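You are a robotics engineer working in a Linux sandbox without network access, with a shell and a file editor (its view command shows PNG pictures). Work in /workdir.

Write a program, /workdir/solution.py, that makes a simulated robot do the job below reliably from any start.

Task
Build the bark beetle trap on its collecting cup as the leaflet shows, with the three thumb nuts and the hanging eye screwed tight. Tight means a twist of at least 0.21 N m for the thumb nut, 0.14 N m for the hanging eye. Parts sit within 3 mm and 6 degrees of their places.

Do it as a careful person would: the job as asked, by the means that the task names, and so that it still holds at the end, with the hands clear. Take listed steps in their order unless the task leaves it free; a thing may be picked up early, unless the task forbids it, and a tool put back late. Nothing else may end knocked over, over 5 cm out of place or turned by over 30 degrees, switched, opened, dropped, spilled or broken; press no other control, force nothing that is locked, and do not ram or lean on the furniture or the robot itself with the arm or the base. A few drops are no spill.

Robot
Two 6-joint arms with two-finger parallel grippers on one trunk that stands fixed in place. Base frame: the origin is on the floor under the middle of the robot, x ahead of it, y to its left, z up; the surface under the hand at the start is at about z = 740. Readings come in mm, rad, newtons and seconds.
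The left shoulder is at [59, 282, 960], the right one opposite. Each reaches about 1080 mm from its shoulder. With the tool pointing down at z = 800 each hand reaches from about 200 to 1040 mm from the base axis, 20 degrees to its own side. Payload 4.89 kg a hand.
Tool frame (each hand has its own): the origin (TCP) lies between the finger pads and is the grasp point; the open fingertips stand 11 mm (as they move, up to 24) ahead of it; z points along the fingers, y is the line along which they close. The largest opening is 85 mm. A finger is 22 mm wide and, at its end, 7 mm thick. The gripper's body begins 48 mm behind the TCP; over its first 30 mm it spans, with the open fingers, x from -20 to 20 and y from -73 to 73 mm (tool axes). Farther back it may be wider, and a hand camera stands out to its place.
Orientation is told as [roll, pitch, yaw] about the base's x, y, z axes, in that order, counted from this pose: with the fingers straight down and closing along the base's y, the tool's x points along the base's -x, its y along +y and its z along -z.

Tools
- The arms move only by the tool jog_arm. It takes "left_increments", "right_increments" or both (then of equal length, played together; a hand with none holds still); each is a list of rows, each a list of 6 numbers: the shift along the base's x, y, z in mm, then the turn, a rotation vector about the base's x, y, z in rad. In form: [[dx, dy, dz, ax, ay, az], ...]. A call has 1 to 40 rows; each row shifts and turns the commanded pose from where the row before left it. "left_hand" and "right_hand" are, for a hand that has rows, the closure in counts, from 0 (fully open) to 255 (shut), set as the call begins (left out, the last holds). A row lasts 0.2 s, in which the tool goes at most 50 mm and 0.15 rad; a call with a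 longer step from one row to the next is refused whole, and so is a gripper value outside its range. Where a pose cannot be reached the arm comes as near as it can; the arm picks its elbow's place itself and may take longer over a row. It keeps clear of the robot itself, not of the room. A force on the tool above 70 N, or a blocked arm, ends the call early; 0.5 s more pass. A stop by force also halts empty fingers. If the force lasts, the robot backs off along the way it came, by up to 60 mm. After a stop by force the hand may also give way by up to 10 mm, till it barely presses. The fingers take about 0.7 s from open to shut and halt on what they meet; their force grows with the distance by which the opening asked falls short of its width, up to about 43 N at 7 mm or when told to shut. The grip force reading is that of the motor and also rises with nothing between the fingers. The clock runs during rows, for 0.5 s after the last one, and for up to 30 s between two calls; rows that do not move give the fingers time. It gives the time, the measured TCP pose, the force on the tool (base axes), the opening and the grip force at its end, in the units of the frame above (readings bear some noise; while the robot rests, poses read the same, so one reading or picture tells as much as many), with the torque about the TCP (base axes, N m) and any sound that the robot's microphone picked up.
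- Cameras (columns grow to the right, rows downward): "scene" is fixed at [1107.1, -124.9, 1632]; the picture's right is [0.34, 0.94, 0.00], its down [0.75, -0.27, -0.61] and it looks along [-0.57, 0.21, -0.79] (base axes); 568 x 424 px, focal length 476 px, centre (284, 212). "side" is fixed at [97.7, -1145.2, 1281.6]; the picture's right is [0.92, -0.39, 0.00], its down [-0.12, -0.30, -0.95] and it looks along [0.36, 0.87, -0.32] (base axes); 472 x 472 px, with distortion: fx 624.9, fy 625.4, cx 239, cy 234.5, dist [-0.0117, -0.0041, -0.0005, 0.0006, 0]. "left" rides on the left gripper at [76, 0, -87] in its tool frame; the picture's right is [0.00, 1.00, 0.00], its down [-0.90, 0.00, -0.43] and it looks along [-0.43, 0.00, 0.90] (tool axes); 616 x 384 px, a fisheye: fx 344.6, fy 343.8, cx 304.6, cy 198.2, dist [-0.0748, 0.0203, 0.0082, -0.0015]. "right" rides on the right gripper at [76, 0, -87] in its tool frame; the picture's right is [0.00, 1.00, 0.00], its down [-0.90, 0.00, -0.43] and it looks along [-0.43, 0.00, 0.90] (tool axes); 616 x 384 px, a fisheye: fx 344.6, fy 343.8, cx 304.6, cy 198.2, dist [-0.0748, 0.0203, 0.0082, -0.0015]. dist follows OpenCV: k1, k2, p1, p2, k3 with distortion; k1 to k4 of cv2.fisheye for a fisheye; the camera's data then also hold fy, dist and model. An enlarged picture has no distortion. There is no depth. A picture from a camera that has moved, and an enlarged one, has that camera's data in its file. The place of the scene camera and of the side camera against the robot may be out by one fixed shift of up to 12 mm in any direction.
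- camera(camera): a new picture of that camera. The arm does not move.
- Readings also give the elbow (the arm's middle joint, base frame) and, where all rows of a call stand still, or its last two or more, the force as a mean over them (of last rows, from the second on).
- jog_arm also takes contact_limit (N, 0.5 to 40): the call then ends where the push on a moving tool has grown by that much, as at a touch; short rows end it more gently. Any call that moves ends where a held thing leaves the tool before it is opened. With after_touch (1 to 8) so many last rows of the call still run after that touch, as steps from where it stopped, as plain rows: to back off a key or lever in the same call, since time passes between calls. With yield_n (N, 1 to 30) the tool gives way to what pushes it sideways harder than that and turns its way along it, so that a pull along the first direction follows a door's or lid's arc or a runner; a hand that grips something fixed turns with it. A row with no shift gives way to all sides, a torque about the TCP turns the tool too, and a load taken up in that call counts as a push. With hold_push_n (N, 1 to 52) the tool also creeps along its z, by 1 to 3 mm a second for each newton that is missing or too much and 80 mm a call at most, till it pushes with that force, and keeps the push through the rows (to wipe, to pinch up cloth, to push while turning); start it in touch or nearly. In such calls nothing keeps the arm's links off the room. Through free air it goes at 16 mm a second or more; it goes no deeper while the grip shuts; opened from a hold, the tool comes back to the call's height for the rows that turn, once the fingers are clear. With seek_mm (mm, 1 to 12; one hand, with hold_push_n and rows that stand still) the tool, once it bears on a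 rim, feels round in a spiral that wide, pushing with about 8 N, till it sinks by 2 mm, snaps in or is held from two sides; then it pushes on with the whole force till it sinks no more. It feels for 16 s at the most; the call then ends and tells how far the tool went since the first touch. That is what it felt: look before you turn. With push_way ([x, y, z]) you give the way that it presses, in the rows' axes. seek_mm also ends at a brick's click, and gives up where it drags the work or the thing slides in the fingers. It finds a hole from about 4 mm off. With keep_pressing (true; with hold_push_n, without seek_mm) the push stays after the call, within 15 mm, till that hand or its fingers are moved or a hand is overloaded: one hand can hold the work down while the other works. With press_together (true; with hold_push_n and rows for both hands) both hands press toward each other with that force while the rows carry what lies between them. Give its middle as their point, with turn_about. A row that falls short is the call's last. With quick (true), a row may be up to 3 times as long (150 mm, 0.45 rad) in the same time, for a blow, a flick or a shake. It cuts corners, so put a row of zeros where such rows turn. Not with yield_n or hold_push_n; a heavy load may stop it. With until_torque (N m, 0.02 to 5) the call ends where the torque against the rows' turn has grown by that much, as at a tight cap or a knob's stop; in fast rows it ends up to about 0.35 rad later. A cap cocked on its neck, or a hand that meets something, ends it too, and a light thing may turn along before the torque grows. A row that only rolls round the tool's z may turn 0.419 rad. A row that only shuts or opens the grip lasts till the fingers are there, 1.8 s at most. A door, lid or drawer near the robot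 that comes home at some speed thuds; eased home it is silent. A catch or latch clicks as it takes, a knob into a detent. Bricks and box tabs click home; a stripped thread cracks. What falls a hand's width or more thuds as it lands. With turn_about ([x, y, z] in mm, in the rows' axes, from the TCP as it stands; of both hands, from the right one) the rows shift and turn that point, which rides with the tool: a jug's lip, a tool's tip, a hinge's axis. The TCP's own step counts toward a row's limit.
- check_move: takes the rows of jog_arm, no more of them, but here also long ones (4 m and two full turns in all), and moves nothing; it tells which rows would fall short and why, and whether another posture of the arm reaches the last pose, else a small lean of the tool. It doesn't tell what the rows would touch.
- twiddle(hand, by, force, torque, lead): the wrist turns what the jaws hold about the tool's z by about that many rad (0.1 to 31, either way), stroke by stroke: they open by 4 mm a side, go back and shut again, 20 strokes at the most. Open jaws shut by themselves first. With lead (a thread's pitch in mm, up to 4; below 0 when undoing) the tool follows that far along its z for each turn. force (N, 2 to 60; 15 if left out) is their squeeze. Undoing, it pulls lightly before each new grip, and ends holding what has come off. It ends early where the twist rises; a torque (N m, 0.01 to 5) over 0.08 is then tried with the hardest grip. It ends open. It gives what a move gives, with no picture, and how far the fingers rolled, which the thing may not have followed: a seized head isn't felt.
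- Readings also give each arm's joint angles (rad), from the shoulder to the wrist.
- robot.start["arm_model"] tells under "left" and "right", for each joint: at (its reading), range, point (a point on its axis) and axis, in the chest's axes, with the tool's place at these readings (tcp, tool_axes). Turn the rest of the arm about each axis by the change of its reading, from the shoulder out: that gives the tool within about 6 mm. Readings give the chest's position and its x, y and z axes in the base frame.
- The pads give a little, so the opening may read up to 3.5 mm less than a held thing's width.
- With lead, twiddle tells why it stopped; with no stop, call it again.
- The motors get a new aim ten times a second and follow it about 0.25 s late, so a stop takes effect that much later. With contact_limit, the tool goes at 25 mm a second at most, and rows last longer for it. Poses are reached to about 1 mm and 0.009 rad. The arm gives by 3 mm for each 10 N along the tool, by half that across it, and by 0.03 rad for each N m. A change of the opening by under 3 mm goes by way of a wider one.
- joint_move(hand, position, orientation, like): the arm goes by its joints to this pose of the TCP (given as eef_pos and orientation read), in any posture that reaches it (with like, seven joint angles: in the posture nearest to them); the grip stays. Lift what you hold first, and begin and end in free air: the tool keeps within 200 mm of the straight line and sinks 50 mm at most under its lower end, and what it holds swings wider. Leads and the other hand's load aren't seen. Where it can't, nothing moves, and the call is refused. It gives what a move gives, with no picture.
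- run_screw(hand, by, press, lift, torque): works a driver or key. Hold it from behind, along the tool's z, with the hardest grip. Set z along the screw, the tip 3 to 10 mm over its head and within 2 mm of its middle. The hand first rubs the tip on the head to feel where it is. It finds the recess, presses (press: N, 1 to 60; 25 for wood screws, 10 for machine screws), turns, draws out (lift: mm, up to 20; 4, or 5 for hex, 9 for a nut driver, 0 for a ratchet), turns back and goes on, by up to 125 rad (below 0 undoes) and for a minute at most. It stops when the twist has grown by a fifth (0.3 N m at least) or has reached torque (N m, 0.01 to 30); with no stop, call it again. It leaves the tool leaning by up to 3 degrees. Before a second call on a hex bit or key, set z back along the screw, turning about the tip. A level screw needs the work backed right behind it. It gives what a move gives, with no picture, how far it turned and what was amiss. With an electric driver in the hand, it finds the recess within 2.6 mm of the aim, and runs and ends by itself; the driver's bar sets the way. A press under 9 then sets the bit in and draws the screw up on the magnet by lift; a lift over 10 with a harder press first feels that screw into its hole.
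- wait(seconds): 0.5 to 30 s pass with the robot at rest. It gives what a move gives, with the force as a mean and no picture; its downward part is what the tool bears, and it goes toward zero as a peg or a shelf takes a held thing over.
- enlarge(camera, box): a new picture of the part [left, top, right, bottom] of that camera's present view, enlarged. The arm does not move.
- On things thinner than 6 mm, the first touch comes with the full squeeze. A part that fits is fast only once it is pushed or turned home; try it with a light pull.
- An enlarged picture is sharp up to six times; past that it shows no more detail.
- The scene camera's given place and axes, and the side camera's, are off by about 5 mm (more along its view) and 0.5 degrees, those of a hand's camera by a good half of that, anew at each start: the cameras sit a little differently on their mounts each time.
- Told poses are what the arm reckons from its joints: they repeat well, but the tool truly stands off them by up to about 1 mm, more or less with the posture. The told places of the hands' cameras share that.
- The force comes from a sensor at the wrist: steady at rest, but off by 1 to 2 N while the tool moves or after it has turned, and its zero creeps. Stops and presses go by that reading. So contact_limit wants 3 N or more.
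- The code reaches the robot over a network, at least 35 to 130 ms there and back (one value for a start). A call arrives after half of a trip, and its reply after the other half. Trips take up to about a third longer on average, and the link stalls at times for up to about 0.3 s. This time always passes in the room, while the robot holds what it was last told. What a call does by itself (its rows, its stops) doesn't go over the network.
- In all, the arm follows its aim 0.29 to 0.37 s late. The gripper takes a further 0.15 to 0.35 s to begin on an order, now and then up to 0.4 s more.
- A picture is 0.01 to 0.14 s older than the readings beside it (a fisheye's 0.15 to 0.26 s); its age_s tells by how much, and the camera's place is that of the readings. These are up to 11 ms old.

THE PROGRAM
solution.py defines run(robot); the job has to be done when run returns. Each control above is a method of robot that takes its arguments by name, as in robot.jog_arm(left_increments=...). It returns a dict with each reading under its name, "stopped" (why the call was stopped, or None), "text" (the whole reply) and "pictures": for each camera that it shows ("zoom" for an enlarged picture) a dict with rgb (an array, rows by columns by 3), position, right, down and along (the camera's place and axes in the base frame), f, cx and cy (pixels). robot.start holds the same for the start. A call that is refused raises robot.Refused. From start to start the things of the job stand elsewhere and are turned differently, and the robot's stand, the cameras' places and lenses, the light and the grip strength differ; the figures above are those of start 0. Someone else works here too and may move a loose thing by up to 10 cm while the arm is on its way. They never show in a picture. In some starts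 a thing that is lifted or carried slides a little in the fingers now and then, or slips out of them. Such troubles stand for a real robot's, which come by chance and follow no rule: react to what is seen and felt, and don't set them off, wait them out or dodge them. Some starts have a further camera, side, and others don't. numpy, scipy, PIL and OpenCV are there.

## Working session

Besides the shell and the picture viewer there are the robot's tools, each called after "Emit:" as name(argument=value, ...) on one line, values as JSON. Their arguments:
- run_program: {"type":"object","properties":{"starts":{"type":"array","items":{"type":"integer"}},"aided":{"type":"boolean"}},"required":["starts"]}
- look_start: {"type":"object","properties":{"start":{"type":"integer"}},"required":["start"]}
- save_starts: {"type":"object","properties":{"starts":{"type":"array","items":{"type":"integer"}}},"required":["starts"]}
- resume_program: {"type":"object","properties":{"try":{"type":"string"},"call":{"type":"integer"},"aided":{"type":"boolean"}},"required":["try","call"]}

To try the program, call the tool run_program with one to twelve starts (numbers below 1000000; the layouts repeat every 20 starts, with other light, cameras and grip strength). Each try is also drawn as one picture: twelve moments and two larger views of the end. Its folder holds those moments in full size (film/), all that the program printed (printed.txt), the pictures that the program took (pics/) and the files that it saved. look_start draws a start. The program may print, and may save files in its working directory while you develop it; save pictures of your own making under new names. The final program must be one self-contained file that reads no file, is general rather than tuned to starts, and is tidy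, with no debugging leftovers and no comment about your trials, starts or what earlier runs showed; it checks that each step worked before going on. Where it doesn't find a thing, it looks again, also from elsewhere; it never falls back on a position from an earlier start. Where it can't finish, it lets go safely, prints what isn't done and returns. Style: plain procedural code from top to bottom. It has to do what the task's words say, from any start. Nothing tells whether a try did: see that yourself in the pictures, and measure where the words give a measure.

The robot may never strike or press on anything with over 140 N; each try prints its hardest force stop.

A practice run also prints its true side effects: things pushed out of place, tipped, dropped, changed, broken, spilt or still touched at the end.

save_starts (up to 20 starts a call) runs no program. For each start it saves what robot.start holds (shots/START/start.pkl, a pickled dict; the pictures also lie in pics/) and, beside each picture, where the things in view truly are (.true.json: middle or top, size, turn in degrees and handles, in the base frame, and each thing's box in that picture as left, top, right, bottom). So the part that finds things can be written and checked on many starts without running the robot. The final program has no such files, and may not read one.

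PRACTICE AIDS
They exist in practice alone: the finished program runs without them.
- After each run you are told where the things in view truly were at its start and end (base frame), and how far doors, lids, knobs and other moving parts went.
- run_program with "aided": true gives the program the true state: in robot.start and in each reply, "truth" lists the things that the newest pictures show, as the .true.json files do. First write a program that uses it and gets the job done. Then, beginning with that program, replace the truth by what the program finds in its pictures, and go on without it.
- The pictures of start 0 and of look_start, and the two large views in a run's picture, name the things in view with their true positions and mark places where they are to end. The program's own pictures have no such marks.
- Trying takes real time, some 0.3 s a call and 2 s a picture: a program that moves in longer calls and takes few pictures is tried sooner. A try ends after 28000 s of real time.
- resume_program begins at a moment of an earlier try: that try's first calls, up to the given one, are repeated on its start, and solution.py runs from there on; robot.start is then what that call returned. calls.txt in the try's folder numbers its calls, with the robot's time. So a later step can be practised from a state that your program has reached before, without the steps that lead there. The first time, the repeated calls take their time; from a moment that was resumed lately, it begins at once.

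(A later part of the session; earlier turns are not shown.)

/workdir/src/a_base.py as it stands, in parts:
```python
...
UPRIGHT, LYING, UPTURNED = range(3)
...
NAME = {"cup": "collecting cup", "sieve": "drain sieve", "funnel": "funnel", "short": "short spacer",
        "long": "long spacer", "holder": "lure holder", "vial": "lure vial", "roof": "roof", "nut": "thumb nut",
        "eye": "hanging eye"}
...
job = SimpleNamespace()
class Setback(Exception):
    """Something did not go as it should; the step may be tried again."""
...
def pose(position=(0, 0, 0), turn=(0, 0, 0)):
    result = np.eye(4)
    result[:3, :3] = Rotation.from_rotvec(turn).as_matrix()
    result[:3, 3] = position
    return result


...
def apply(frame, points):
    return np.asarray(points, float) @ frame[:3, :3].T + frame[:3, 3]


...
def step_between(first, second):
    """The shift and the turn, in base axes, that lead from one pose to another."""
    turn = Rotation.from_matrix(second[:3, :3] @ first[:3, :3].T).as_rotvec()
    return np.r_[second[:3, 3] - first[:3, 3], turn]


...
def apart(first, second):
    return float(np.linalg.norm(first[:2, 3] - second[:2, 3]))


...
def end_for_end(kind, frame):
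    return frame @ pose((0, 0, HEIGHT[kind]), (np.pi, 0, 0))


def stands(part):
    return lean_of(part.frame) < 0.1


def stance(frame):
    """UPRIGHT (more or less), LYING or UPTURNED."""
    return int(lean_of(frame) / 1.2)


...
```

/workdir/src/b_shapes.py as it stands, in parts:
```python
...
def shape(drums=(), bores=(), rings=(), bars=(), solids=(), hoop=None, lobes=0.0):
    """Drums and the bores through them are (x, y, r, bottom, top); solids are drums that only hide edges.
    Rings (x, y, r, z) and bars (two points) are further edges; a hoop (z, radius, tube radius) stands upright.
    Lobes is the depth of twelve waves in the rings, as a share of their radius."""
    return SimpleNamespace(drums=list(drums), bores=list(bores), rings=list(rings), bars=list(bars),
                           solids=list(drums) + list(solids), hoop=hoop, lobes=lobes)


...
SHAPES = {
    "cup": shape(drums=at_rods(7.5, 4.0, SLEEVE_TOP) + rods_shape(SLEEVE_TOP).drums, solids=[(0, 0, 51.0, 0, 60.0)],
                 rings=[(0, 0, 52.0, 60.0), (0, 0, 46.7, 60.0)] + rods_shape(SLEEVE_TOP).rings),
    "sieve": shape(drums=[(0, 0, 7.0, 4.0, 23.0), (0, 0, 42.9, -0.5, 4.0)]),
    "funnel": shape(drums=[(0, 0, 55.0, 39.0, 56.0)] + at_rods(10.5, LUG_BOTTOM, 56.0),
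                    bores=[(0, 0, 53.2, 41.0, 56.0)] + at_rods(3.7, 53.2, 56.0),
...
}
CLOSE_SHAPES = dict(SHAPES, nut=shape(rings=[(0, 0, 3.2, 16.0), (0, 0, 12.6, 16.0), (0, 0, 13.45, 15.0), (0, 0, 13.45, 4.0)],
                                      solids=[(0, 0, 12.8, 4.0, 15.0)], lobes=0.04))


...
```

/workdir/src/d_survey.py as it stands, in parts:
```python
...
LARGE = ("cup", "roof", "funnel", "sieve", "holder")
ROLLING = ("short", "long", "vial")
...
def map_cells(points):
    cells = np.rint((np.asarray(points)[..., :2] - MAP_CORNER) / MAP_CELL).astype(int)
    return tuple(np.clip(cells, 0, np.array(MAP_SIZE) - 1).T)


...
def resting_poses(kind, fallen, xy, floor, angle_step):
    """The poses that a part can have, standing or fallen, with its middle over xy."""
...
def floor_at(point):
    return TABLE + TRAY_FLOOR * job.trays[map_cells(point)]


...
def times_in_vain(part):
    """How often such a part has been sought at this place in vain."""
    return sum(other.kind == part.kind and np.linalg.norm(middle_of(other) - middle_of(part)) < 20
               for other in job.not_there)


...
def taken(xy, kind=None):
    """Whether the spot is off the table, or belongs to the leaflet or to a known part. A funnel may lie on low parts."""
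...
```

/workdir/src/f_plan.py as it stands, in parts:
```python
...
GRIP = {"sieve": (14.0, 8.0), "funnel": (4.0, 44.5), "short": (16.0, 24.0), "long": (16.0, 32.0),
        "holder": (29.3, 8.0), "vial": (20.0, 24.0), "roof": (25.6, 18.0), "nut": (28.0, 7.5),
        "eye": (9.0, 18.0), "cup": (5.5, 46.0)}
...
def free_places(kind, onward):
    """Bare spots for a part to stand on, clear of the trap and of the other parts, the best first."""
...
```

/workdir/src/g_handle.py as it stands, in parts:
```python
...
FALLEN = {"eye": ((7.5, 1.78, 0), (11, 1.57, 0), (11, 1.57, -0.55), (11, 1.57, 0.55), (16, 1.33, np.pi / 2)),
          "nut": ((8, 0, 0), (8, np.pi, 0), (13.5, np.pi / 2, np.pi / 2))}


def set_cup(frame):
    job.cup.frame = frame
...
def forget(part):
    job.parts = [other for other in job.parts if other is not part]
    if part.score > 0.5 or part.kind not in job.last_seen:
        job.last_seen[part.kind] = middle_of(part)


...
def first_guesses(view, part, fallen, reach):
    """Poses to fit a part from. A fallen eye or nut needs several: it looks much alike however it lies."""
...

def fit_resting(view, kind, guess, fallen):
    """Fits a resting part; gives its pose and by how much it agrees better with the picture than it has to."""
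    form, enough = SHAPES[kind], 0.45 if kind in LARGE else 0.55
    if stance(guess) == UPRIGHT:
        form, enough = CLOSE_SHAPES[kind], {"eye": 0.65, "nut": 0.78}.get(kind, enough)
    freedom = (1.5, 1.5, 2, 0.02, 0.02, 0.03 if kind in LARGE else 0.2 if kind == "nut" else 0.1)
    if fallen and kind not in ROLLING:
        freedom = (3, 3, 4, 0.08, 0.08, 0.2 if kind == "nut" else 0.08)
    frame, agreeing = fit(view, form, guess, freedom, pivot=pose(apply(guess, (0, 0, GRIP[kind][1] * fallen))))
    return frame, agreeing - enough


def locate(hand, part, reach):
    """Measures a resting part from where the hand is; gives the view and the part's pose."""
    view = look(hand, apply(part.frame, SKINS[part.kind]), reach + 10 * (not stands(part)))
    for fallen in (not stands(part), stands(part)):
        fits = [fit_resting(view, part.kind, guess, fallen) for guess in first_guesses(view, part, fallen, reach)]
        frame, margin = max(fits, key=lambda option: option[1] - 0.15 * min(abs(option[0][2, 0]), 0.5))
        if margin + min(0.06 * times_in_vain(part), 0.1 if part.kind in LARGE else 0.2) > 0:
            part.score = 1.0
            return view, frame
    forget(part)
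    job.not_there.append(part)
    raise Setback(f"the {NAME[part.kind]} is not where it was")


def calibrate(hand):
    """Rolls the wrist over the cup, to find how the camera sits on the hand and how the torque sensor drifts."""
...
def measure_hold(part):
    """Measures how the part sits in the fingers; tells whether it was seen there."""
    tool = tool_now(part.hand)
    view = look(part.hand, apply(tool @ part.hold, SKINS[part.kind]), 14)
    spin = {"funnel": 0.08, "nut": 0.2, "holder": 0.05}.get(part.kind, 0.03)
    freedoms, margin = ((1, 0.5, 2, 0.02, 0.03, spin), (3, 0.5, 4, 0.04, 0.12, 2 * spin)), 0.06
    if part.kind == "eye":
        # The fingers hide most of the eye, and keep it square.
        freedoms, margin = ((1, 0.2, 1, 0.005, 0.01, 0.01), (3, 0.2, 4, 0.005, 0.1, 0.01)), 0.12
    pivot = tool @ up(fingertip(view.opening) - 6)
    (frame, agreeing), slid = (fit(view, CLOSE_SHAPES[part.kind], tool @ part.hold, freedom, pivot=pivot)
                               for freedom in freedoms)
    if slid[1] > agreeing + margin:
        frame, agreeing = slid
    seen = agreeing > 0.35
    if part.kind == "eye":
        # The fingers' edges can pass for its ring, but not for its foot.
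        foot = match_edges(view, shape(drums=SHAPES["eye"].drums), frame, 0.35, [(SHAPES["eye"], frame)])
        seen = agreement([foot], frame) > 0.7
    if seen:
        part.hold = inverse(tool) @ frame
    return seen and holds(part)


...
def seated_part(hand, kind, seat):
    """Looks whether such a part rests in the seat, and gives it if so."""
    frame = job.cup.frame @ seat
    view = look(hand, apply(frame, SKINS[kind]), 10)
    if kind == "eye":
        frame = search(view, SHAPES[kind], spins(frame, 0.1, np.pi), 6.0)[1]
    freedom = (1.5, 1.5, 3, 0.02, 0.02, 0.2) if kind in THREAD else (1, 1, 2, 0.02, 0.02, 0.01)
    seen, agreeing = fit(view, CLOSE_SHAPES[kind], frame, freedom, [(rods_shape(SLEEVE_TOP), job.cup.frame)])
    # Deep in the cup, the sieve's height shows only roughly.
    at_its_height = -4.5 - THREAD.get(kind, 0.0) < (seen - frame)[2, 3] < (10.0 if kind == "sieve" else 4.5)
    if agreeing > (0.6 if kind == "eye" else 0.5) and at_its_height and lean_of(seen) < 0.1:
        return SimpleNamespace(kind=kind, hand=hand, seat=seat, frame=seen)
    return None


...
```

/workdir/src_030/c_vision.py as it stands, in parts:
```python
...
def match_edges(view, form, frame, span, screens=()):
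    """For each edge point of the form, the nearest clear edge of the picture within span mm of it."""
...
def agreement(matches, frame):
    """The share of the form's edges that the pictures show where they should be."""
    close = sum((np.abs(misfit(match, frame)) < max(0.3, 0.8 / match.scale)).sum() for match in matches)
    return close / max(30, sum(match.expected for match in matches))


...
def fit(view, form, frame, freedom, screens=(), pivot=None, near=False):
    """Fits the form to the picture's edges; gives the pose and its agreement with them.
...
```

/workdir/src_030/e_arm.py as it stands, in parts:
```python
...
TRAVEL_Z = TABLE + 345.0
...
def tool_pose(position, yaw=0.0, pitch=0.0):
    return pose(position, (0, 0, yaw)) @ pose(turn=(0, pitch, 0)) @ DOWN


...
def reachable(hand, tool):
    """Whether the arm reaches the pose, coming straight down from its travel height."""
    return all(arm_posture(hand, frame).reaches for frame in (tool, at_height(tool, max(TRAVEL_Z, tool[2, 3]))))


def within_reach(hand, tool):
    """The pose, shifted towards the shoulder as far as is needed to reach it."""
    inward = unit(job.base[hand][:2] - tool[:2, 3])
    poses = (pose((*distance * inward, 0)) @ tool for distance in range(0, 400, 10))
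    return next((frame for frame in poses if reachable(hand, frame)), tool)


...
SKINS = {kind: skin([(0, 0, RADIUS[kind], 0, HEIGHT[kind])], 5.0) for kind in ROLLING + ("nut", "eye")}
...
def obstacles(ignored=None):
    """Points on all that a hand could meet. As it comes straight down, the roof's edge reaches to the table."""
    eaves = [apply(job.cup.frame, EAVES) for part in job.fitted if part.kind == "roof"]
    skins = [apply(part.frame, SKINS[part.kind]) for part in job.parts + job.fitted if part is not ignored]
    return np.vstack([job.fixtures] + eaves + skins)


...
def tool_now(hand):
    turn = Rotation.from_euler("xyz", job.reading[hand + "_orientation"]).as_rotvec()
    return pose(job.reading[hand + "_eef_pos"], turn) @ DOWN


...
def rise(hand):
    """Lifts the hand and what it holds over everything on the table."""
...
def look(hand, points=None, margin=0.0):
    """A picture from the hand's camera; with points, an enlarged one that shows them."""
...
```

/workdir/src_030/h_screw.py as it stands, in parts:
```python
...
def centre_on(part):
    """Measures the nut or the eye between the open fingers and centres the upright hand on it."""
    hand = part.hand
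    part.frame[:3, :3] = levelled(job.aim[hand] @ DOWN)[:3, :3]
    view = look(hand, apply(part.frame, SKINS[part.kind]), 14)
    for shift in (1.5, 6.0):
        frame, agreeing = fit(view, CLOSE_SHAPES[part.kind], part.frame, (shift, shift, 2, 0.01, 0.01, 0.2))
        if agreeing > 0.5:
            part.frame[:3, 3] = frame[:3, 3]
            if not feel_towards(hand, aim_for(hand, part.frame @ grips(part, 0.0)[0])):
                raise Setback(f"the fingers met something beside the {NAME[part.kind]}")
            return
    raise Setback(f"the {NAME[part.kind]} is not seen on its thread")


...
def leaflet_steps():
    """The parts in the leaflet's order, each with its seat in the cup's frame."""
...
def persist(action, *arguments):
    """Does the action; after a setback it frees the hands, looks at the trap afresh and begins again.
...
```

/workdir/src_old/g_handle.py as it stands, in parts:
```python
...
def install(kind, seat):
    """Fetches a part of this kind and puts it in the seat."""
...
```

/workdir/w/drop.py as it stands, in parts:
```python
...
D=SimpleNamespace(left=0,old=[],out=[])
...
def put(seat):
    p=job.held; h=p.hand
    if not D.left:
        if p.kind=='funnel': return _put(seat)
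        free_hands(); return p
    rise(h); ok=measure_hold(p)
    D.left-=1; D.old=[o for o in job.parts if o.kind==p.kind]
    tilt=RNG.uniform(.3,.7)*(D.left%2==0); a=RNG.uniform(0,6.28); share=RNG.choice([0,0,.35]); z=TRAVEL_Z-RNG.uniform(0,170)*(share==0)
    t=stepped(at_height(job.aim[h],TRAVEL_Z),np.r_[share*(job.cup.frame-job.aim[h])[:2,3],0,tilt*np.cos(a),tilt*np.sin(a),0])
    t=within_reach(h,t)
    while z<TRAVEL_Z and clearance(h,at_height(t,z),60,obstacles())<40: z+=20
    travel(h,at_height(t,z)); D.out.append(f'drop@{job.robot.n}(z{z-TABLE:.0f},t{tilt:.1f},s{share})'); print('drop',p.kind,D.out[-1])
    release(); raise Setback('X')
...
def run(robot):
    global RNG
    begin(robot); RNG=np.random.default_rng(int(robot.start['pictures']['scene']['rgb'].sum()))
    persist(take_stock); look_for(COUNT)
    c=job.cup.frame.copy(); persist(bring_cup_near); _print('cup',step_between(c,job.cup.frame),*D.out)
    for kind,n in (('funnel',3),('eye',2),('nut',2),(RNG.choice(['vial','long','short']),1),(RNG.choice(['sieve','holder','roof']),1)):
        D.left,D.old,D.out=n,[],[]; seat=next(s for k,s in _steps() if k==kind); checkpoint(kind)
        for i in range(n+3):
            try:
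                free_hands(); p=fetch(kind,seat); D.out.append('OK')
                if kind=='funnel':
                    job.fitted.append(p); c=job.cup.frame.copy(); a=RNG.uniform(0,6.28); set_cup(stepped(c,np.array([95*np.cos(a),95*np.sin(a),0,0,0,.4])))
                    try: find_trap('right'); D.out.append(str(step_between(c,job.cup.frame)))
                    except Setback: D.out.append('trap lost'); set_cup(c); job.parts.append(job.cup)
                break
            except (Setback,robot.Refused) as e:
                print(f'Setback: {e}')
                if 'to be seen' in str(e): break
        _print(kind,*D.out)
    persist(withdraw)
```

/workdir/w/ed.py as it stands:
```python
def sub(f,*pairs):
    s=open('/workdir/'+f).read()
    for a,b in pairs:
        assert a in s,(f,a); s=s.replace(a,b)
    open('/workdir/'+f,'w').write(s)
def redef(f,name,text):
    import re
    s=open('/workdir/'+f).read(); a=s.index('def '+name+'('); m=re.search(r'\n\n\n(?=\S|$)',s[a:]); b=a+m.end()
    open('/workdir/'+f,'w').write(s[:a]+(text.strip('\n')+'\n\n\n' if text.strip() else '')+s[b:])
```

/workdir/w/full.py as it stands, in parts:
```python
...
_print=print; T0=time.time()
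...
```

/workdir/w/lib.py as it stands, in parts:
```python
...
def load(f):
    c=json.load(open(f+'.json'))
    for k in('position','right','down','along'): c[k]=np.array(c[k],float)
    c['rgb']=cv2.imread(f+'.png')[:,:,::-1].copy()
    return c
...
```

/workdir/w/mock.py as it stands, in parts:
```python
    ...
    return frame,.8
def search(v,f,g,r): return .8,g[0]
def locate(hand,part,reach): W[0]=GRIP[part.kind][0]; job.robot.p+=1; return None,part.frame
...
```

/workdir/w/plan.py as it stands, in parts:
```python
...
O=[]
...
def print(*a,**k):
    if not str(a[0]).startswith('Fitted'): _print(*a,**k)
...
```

View /workdir/w/a.png

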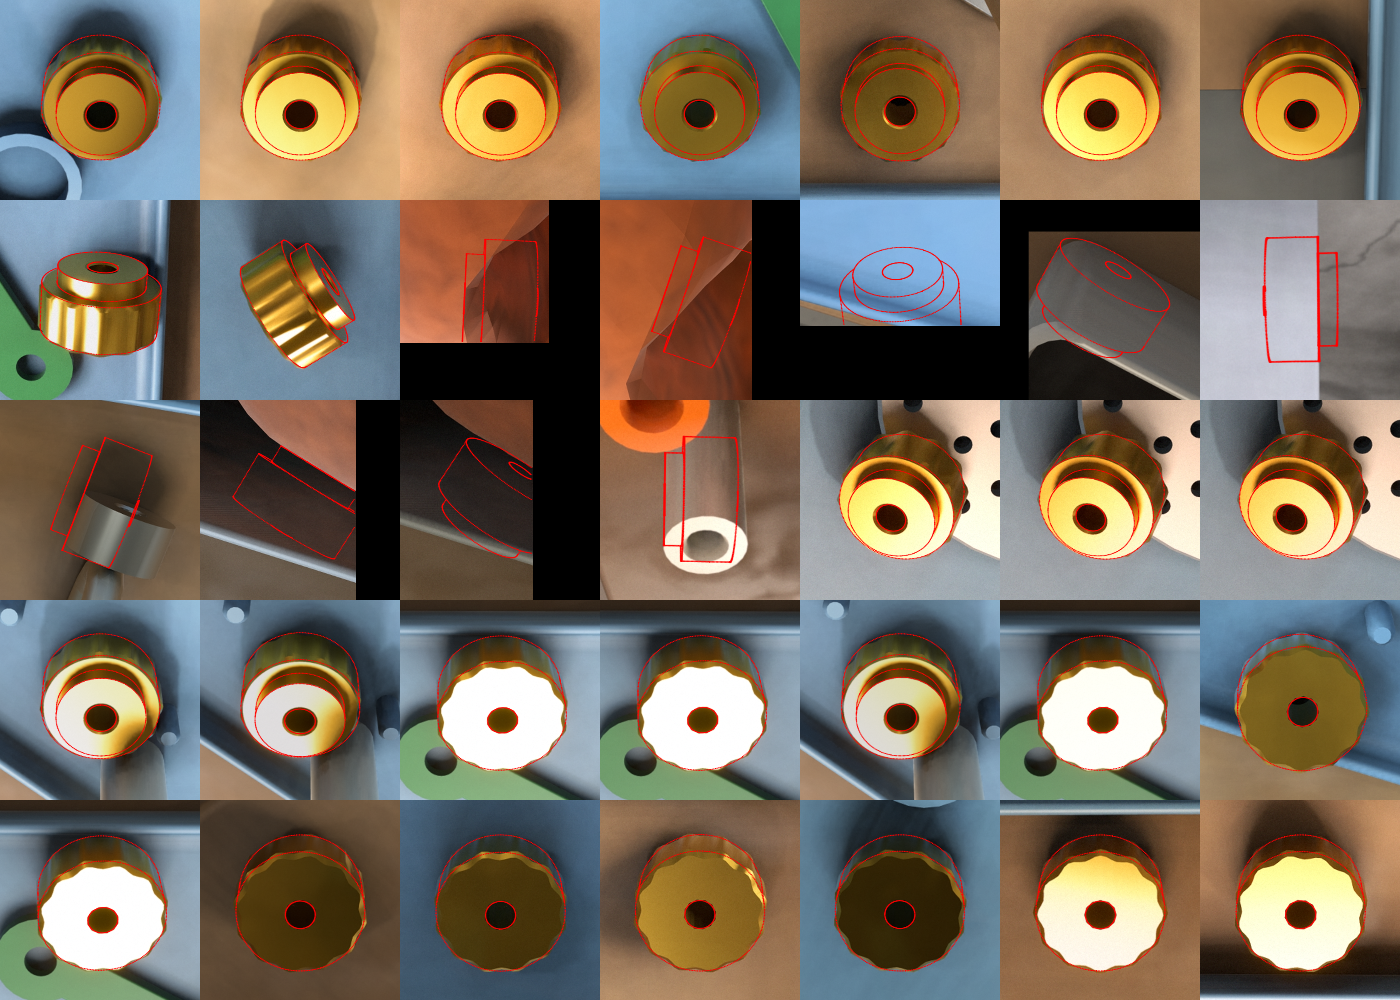

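```bash
cd /workdir && cat > w/e1.py <<'EOF'
exec(open('/workdir/w/ed.py').read())
redef('src/g_handle.py','fit_resting','''
def fit_resting(view, kind, guess, fallen):
    """Fits a resting part; gives its pose and by how much it agrees better with the picture than it has to."""
    form = CLOSE_SHAPES[kind] if stance(guess) == UPRIGHT else SHAPES[kind]
    freedom = (1.5, 1.5, 2, 0.02, 0.02, 0.03 if kind in LARGE else 0.2 if kind == "nut" else 0.1)
    if fallen and kind not in ROLLING:
        freedom = (3, 3, 4, 0.08, 0.08, 0.2 if kind == "nut" else 0.08)
    frame, agreeing = fit(view, form, guess, freedom, pivot=pose(apply(guess, (0, 0, GRIP[kind][1] * fallen))))
    return frame, agreeing - CONVINCING.get((kind, stance(guess)), 0.45 if kind in LARGE else 0.55)
''')
redef('src/g_handle.py','locate','''
def locate(hand, part, reach):
    """Measures a resting part from where the hand is; gives the view and the part's pose."""
    view, fits = look(hand, apply(part.frame, SKINS[part.kind]), reach + 10 * (not stands(part))), []
    for fallen in (not stands(part), stands(part)):
        if all(margin < 0 for _, margin in fits):
            fits += [fit_resting(view, part.kind, guess, fallen) for guess in first_guesses(view, part, fallen, reach)]
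    frame, margin = max(fits, key=lambda option: option[1] - 0.15 * min(abs(option[0][2, 0]), 0.5))
    if margin < -min(0.06 * times_in_vain(part), 0.1 if part.kind in LARGE else 0.2):
        forget(part)
        job.not_there.append(part)
        raise Setback(f"the {NAME[part.kind]} is not where it was")
    part.score = 1.0
    return view, frame
''')
sub('src/g_handle.py',('''(13.5, np.pi / 2, np.pi / 2))}
''','''(13.5, np.pi / 2, np.pi / 2))}
# The agreement with a picture that it takes to tell their stances apart.
CONVINCING = {("eye", UPRIGHT): 0.65, ("nut", UPRIGHT): 0.78, ("nut", LYING): 0.63, ("nut", UPTURNED): 0.58}
'''))
EOF
python3 w/e1.py; cat > w/t5.py <<'EOF'
import sys; A=sys.argv[1:]; sys.argv[1:]=[]
exec(open('/workdir/w/plan.py').read()); 
def ck(d,i):
    vars(job).update(pickle.load(open(f'/workdir/runs/{d}/ck{i}.pkl','rb')))
for s in A:
  rng=np.random.default_rng(int(s))
  for i in range(5):
    ck('030_start'+s,16); O.clear()
    ns=[p for p in job.parts if p.kind=='nut']; n=ns[i%len(ns)]; job.parts=[p for p in job.parts if p.kind!='nut']
    while True:
        xy=n.frame[:2,3]+rng.normal(size=2)*35
        if not taken(xy) and np.linalg.norm(obstacles()[:,:2]-xy,axis=1).min()>14 and job.inland[map_cells(xy)]>8: break
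    fr=end_for_end('nut',pose((*xy,floor_at(xy)))) if i<4 else resting_poses('nut',True,xy,floor_at(xy),.1)[rng.integers(60)]
    job.parts.append(SimpleNamespace(kind='nut',frame=fr,score=1.)); t0=time.time(); gap=np.linalg.norm(obstacles(job.parts[-1])[:,:2]-xy,axis=1).min()
    missing=lambda k:[]
    for k in range(3):
        try: install(*leaflet_steps()[16]); break
        except Setback as e: O.append(str(e)[:20])
    print(s,stance(fr),xy.round(),round(gap),' '.join(O),round(time.time()-t0),flush=True)
EOF
python3 w/t5.py 141 142 145 146 > w/p1.txt 2>&1 & python3 w/t5.py 147 148 149 151; wait; cat w/p1.txt
```

```text
147 2 [ 530. -225.] 119 nu~2.34>(512,230) nuL~0.65>(490,-160) nu 2
147 2 [689. -86.] 31 nu~2.49>(498,-160) nuL~0.80>(520,230) nuL 2
147 2 [ 456. -425.] 20 nu~2.49>(498,-160) nuL~0.80>(520,230) nuL 2
147 2 [ 614. -263.] 52 nu~2.49>(498,-160) nuL~0.80>(520,230) nuL 2
147 1 [710.  10.] 53 nu~1.57>(490,-152) nu~0.65>(520,230) nuL 3
148 2 [793. -50.] 38 nuL~2.34>(502,310) nuL~0.65>(570,-240) nu 1
148 2 [ 530. -445.] 40 nuL~2.49>(516,304) nuL~1.00[3.6]>(610,-150) nu 3
148 2 [ 667. -184.] 78 nu~2.34>(564,-246) nu~0.65>(510,310) nuL 6
148 2 [654. -70.] 34 nu~2.34>(564,-246) nu~0.65>(510,310) nuL 10
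148 1 [ 509. -457.] 52 nu~0.65>(510,310) nuL 1
149 2 [ 918. -413.] 15 neither hand can tak no thumb nut is to b no thumb nut is to b 31
149 2 [ 554. -158.] 41 nu~2.34>(664,-196) nu~1.00>(800,-110) nu 6
149 2 [ 553. -328.] 42 nu~2.34>(664,-196) nu~1.00>(800,-110) nu 6
149 2 [ 882. -396.] 24 nu~2.34>(664,-196) nu~1.00>(800,-110) nu 4
149 1 [ 615. -152.] 20 nu~0.80[1.3]>(610,170) nuL 1
151 2 [ 638. -243.] 86 nu~2.34>(492,-250) nu~0.65>(480,-160) nu 7
151 2 [ 700. -364.] 24 nu~2.34>(492,-250) nu~0.65>(480,-160) nu 6
151 2 [ 419. -197.] 27 nu~2.34>(492,-250) nu~0.65>(480,-160) nu 6
151 2 [ 748. -221.] 25 nu~2.34[3.2]>(492,-250) nu~0.65>(480,-160) nu 8
151 1 [ 781. -372.] 50 nu~1.57>(488,-160) nu~0.80>(560,-160) nu 2
141 2 [661.  -2.] 31 nuL~2.34>(492,280) nuL~0.65>(540,-160) nu 6
141 2 [ 726. -471.] 56 nu~2.34>(532,250) nuL~0.65>(540,-160) nu 5
141 2 [ 660. -422.] 17 nu~2.34>(532,250) nuL~0.65>(540,-160) nu 6
141 2 [683. -80.] 26 nuL~2.34[1.4]>(492,280) nuL~0.65>(540,-160) nu 5
141 1 [ 747. -450.] 35 nu~1.57>(546,-154) nuL~0.80>(500,280) nuL 2
142 2 [ 754. -401.] 46 nu~2.34>(636,-166) nuL~0.80[1.4]>(710,210) nuL 2
142 2 [ 781. -232.] 88 nu~2.34>(636,-166) nuL~0.80[1.4]>(710,210) nuL 2
142 2 [ 678. -387.] 32 nu~2.34>(636,-166) nuL~0.80[1.4]>(710,210) nuL 2
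142 2 [ 720. -320.] 35 nu~2.34>(636,-166) nuL~0.80[1.4]>(710,210) nuL 2
142 1 [ 832. -278.] 37 nu~0.80>(630,-160) nu 1
145 2 [ 518. -422.] 36 nu~2.34>(636,-236) nu~0.80>(710,-250) nu 1
145 2 [789. -28.] 17 neither hand can tak no thumb nut is to b no thumb nut is to b 83
145 2 [577.  83.] 46 nu~2.34>(636,-236) nu~0.80>(710,-250) nu 2
145 2 [ 573. -423.] 17 nu~2.34>(636,-236) nu~0.80>(710,-250) nu 2
145 1 [856.   7.] 59 nuL~1.57>(664,294) nuL~0.80>(630,-230) nu 4
146 2 [ 593. -166.] 81 nu~2.14>(464,-84) nu~0.80>(420,-20) nu 17
146 2 [ 544. -413.] 56 nu~2.14>(464,-84) nu~0.80>(420,-20) nu 8
146 2 [ 494. -408.] 52 nu~2.14>(464,-84) nu~0.80>(420,-20) nu 8
146 2 [ 559. -206.] 115 nu~2.14>(464,-84) nu~0.80>(420,-20) nu 13
146 1 [ 530. -399.] 42 nu~0.80>(420,-20) nu 1
```

```bash
cd /workdir && cat > w/e1.py <<'EOF'
exec(open('/workdir/w/ed.py').read())
sub('src/b_shapes.py',('''CLOSE_SHAPES = dict(SHAPES, nut=shape(rings=[(0, 0, 3.2, 16.0), (0, 0, 12.6, 16.0), (0, 0, 13.45, 15.0), (0, 0, 13.45, 4.0)],
                                      solids=[(0, 0, 12.8, 4.0, 15.0)], lobes=0.04))
''','''LOBED_NUT = shape(rings=[(0, 0, 3.2, 16.0), (0, 0, 12.6, 16.0), (0, 0, 13.45, 15.0), (0, 0, 13.45, 4.0)],
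                  solids=[(0, 0, 12.8, 4.0, 15.0)], lobes=0.04)


def close_shape(kind, frame):
    """A part's shape as it shows from close above."""
    return LOBED_NUT if kind == "nut" and stance(frame) == UPRIGHT else SHAPES[kind]
'''))
sub('src/g_handle.py',('''    form = CLOSE_SHAPES[kind] if stance(guess) == UPRIGHT else SHAPES[kind]
''',''),('''    frame, agreeing = fit(view, form, guess, freedom, pivot=pose(apply(guess, (0, 0, GRIP[kind][1] * fallen))))
''','''    pivot = pose(apply(guess, (0, 0, GRIP[kind][1] * fallen)))
    frame, agreeing = fit(view, close_shape(kind, guess), guess, freedom, pivot=pivot)
'''),
('''    tool = tool_now(part.hand)
    view = look(part.hand, apply(tool @ part.hold, SKINS[part.kind]), 14)
''','''    tool = tool_now(part.hand)
    guess = tool @ part.hold
    view = look(part.hand, apply(guess, SKINS[part.kind]), 14)
'''),('''fit(view, CLOSE_SHAPES[part.kind], tool @ part.hold, freedom''','''fit(view, close_shape(part.kind, guess), guess, freedom'''),
('CLOSE_SHAPES[kind], frame','close_shape(kind, frame), frame'))
sub('src/h_screw.py',('''        frame, agreeing = fit(view, CLOSE_SHAPES[part.kind], part.frame, (shift, shift, 2, 0.01, 0.01, 0.2))
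''','''        freedom = (shift, shift, 2, 0.01, 0.01, 0.2)
        frame, agreeing = fit(view, close_shape(part.kind, part.frame), part.frame, freedom)
'''))
s=open('/workdir/w/drop.py').read()
s=s.replace("rise(h); ok=measure_hold(p)","rise(h); D.out.append('H' if measure_hold(p) else 'NOHOLD')")
s=s.replace("tilt=RNG.uniform(.3,.7)*(D.left%2==0)","tilt=RNG.uniform(.7,1.) if p.kind=='nut' else 0").replace("share=RNG.choice([0,0,.35]); z=TRAVEL_Z-RNG.uniform(0,170)*(share==0)","share=0; z=TRAVEL_Z-RNG.uniform(130,220)")
s=s.replace("    t=within_reach(h,t)","    pl=[q for q in free_places(p.kind,job.cup.frame) if reachable(h,tool_pose(q[:3,3]))]\n    if pl: t[:2,3]=max(pl,key=lambda q:job.inland[map_cells(q[:3,3])]+RNG.uniform(0,60))[:2,3]\n    t=within_reach(h,t)")
s=s.replace("    c=job.cup.frame.copy(); persist(bring_cup_near); _print('cup',step_between(c,job.cup.frame),*D.out)\n","")
s=s.replace("(('funnel',3),('eye',2),('nut',2),(RNG.choice(['vial','long','short']),1),(RNG.choice(['sieve','holder','roof']),1))","(('nut',4),('eye',2))").replace("range(n+3)","range(2*n+4)")
open('/workdir/w/drop2.py','w').write(s)
sub('w/mock.py',("def search(","def match_edges(*a): pass\ndef agreement(*a): return .9\ndef search("))
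EOF
python3 w/e1.py; grep -n CLOSE_SH src/*.py; python3 w/mock.py 1 | tail -5; bash w/build.sh w/spy.py w/full.py w/drop2.py
```

```text
Fitted: thumb nut.
The hanging eye is tight at 0.30 N m.
Fitted: hanging eye.
The trap is built.
1 calls 409 pics 119 t 816.3000000000001
```

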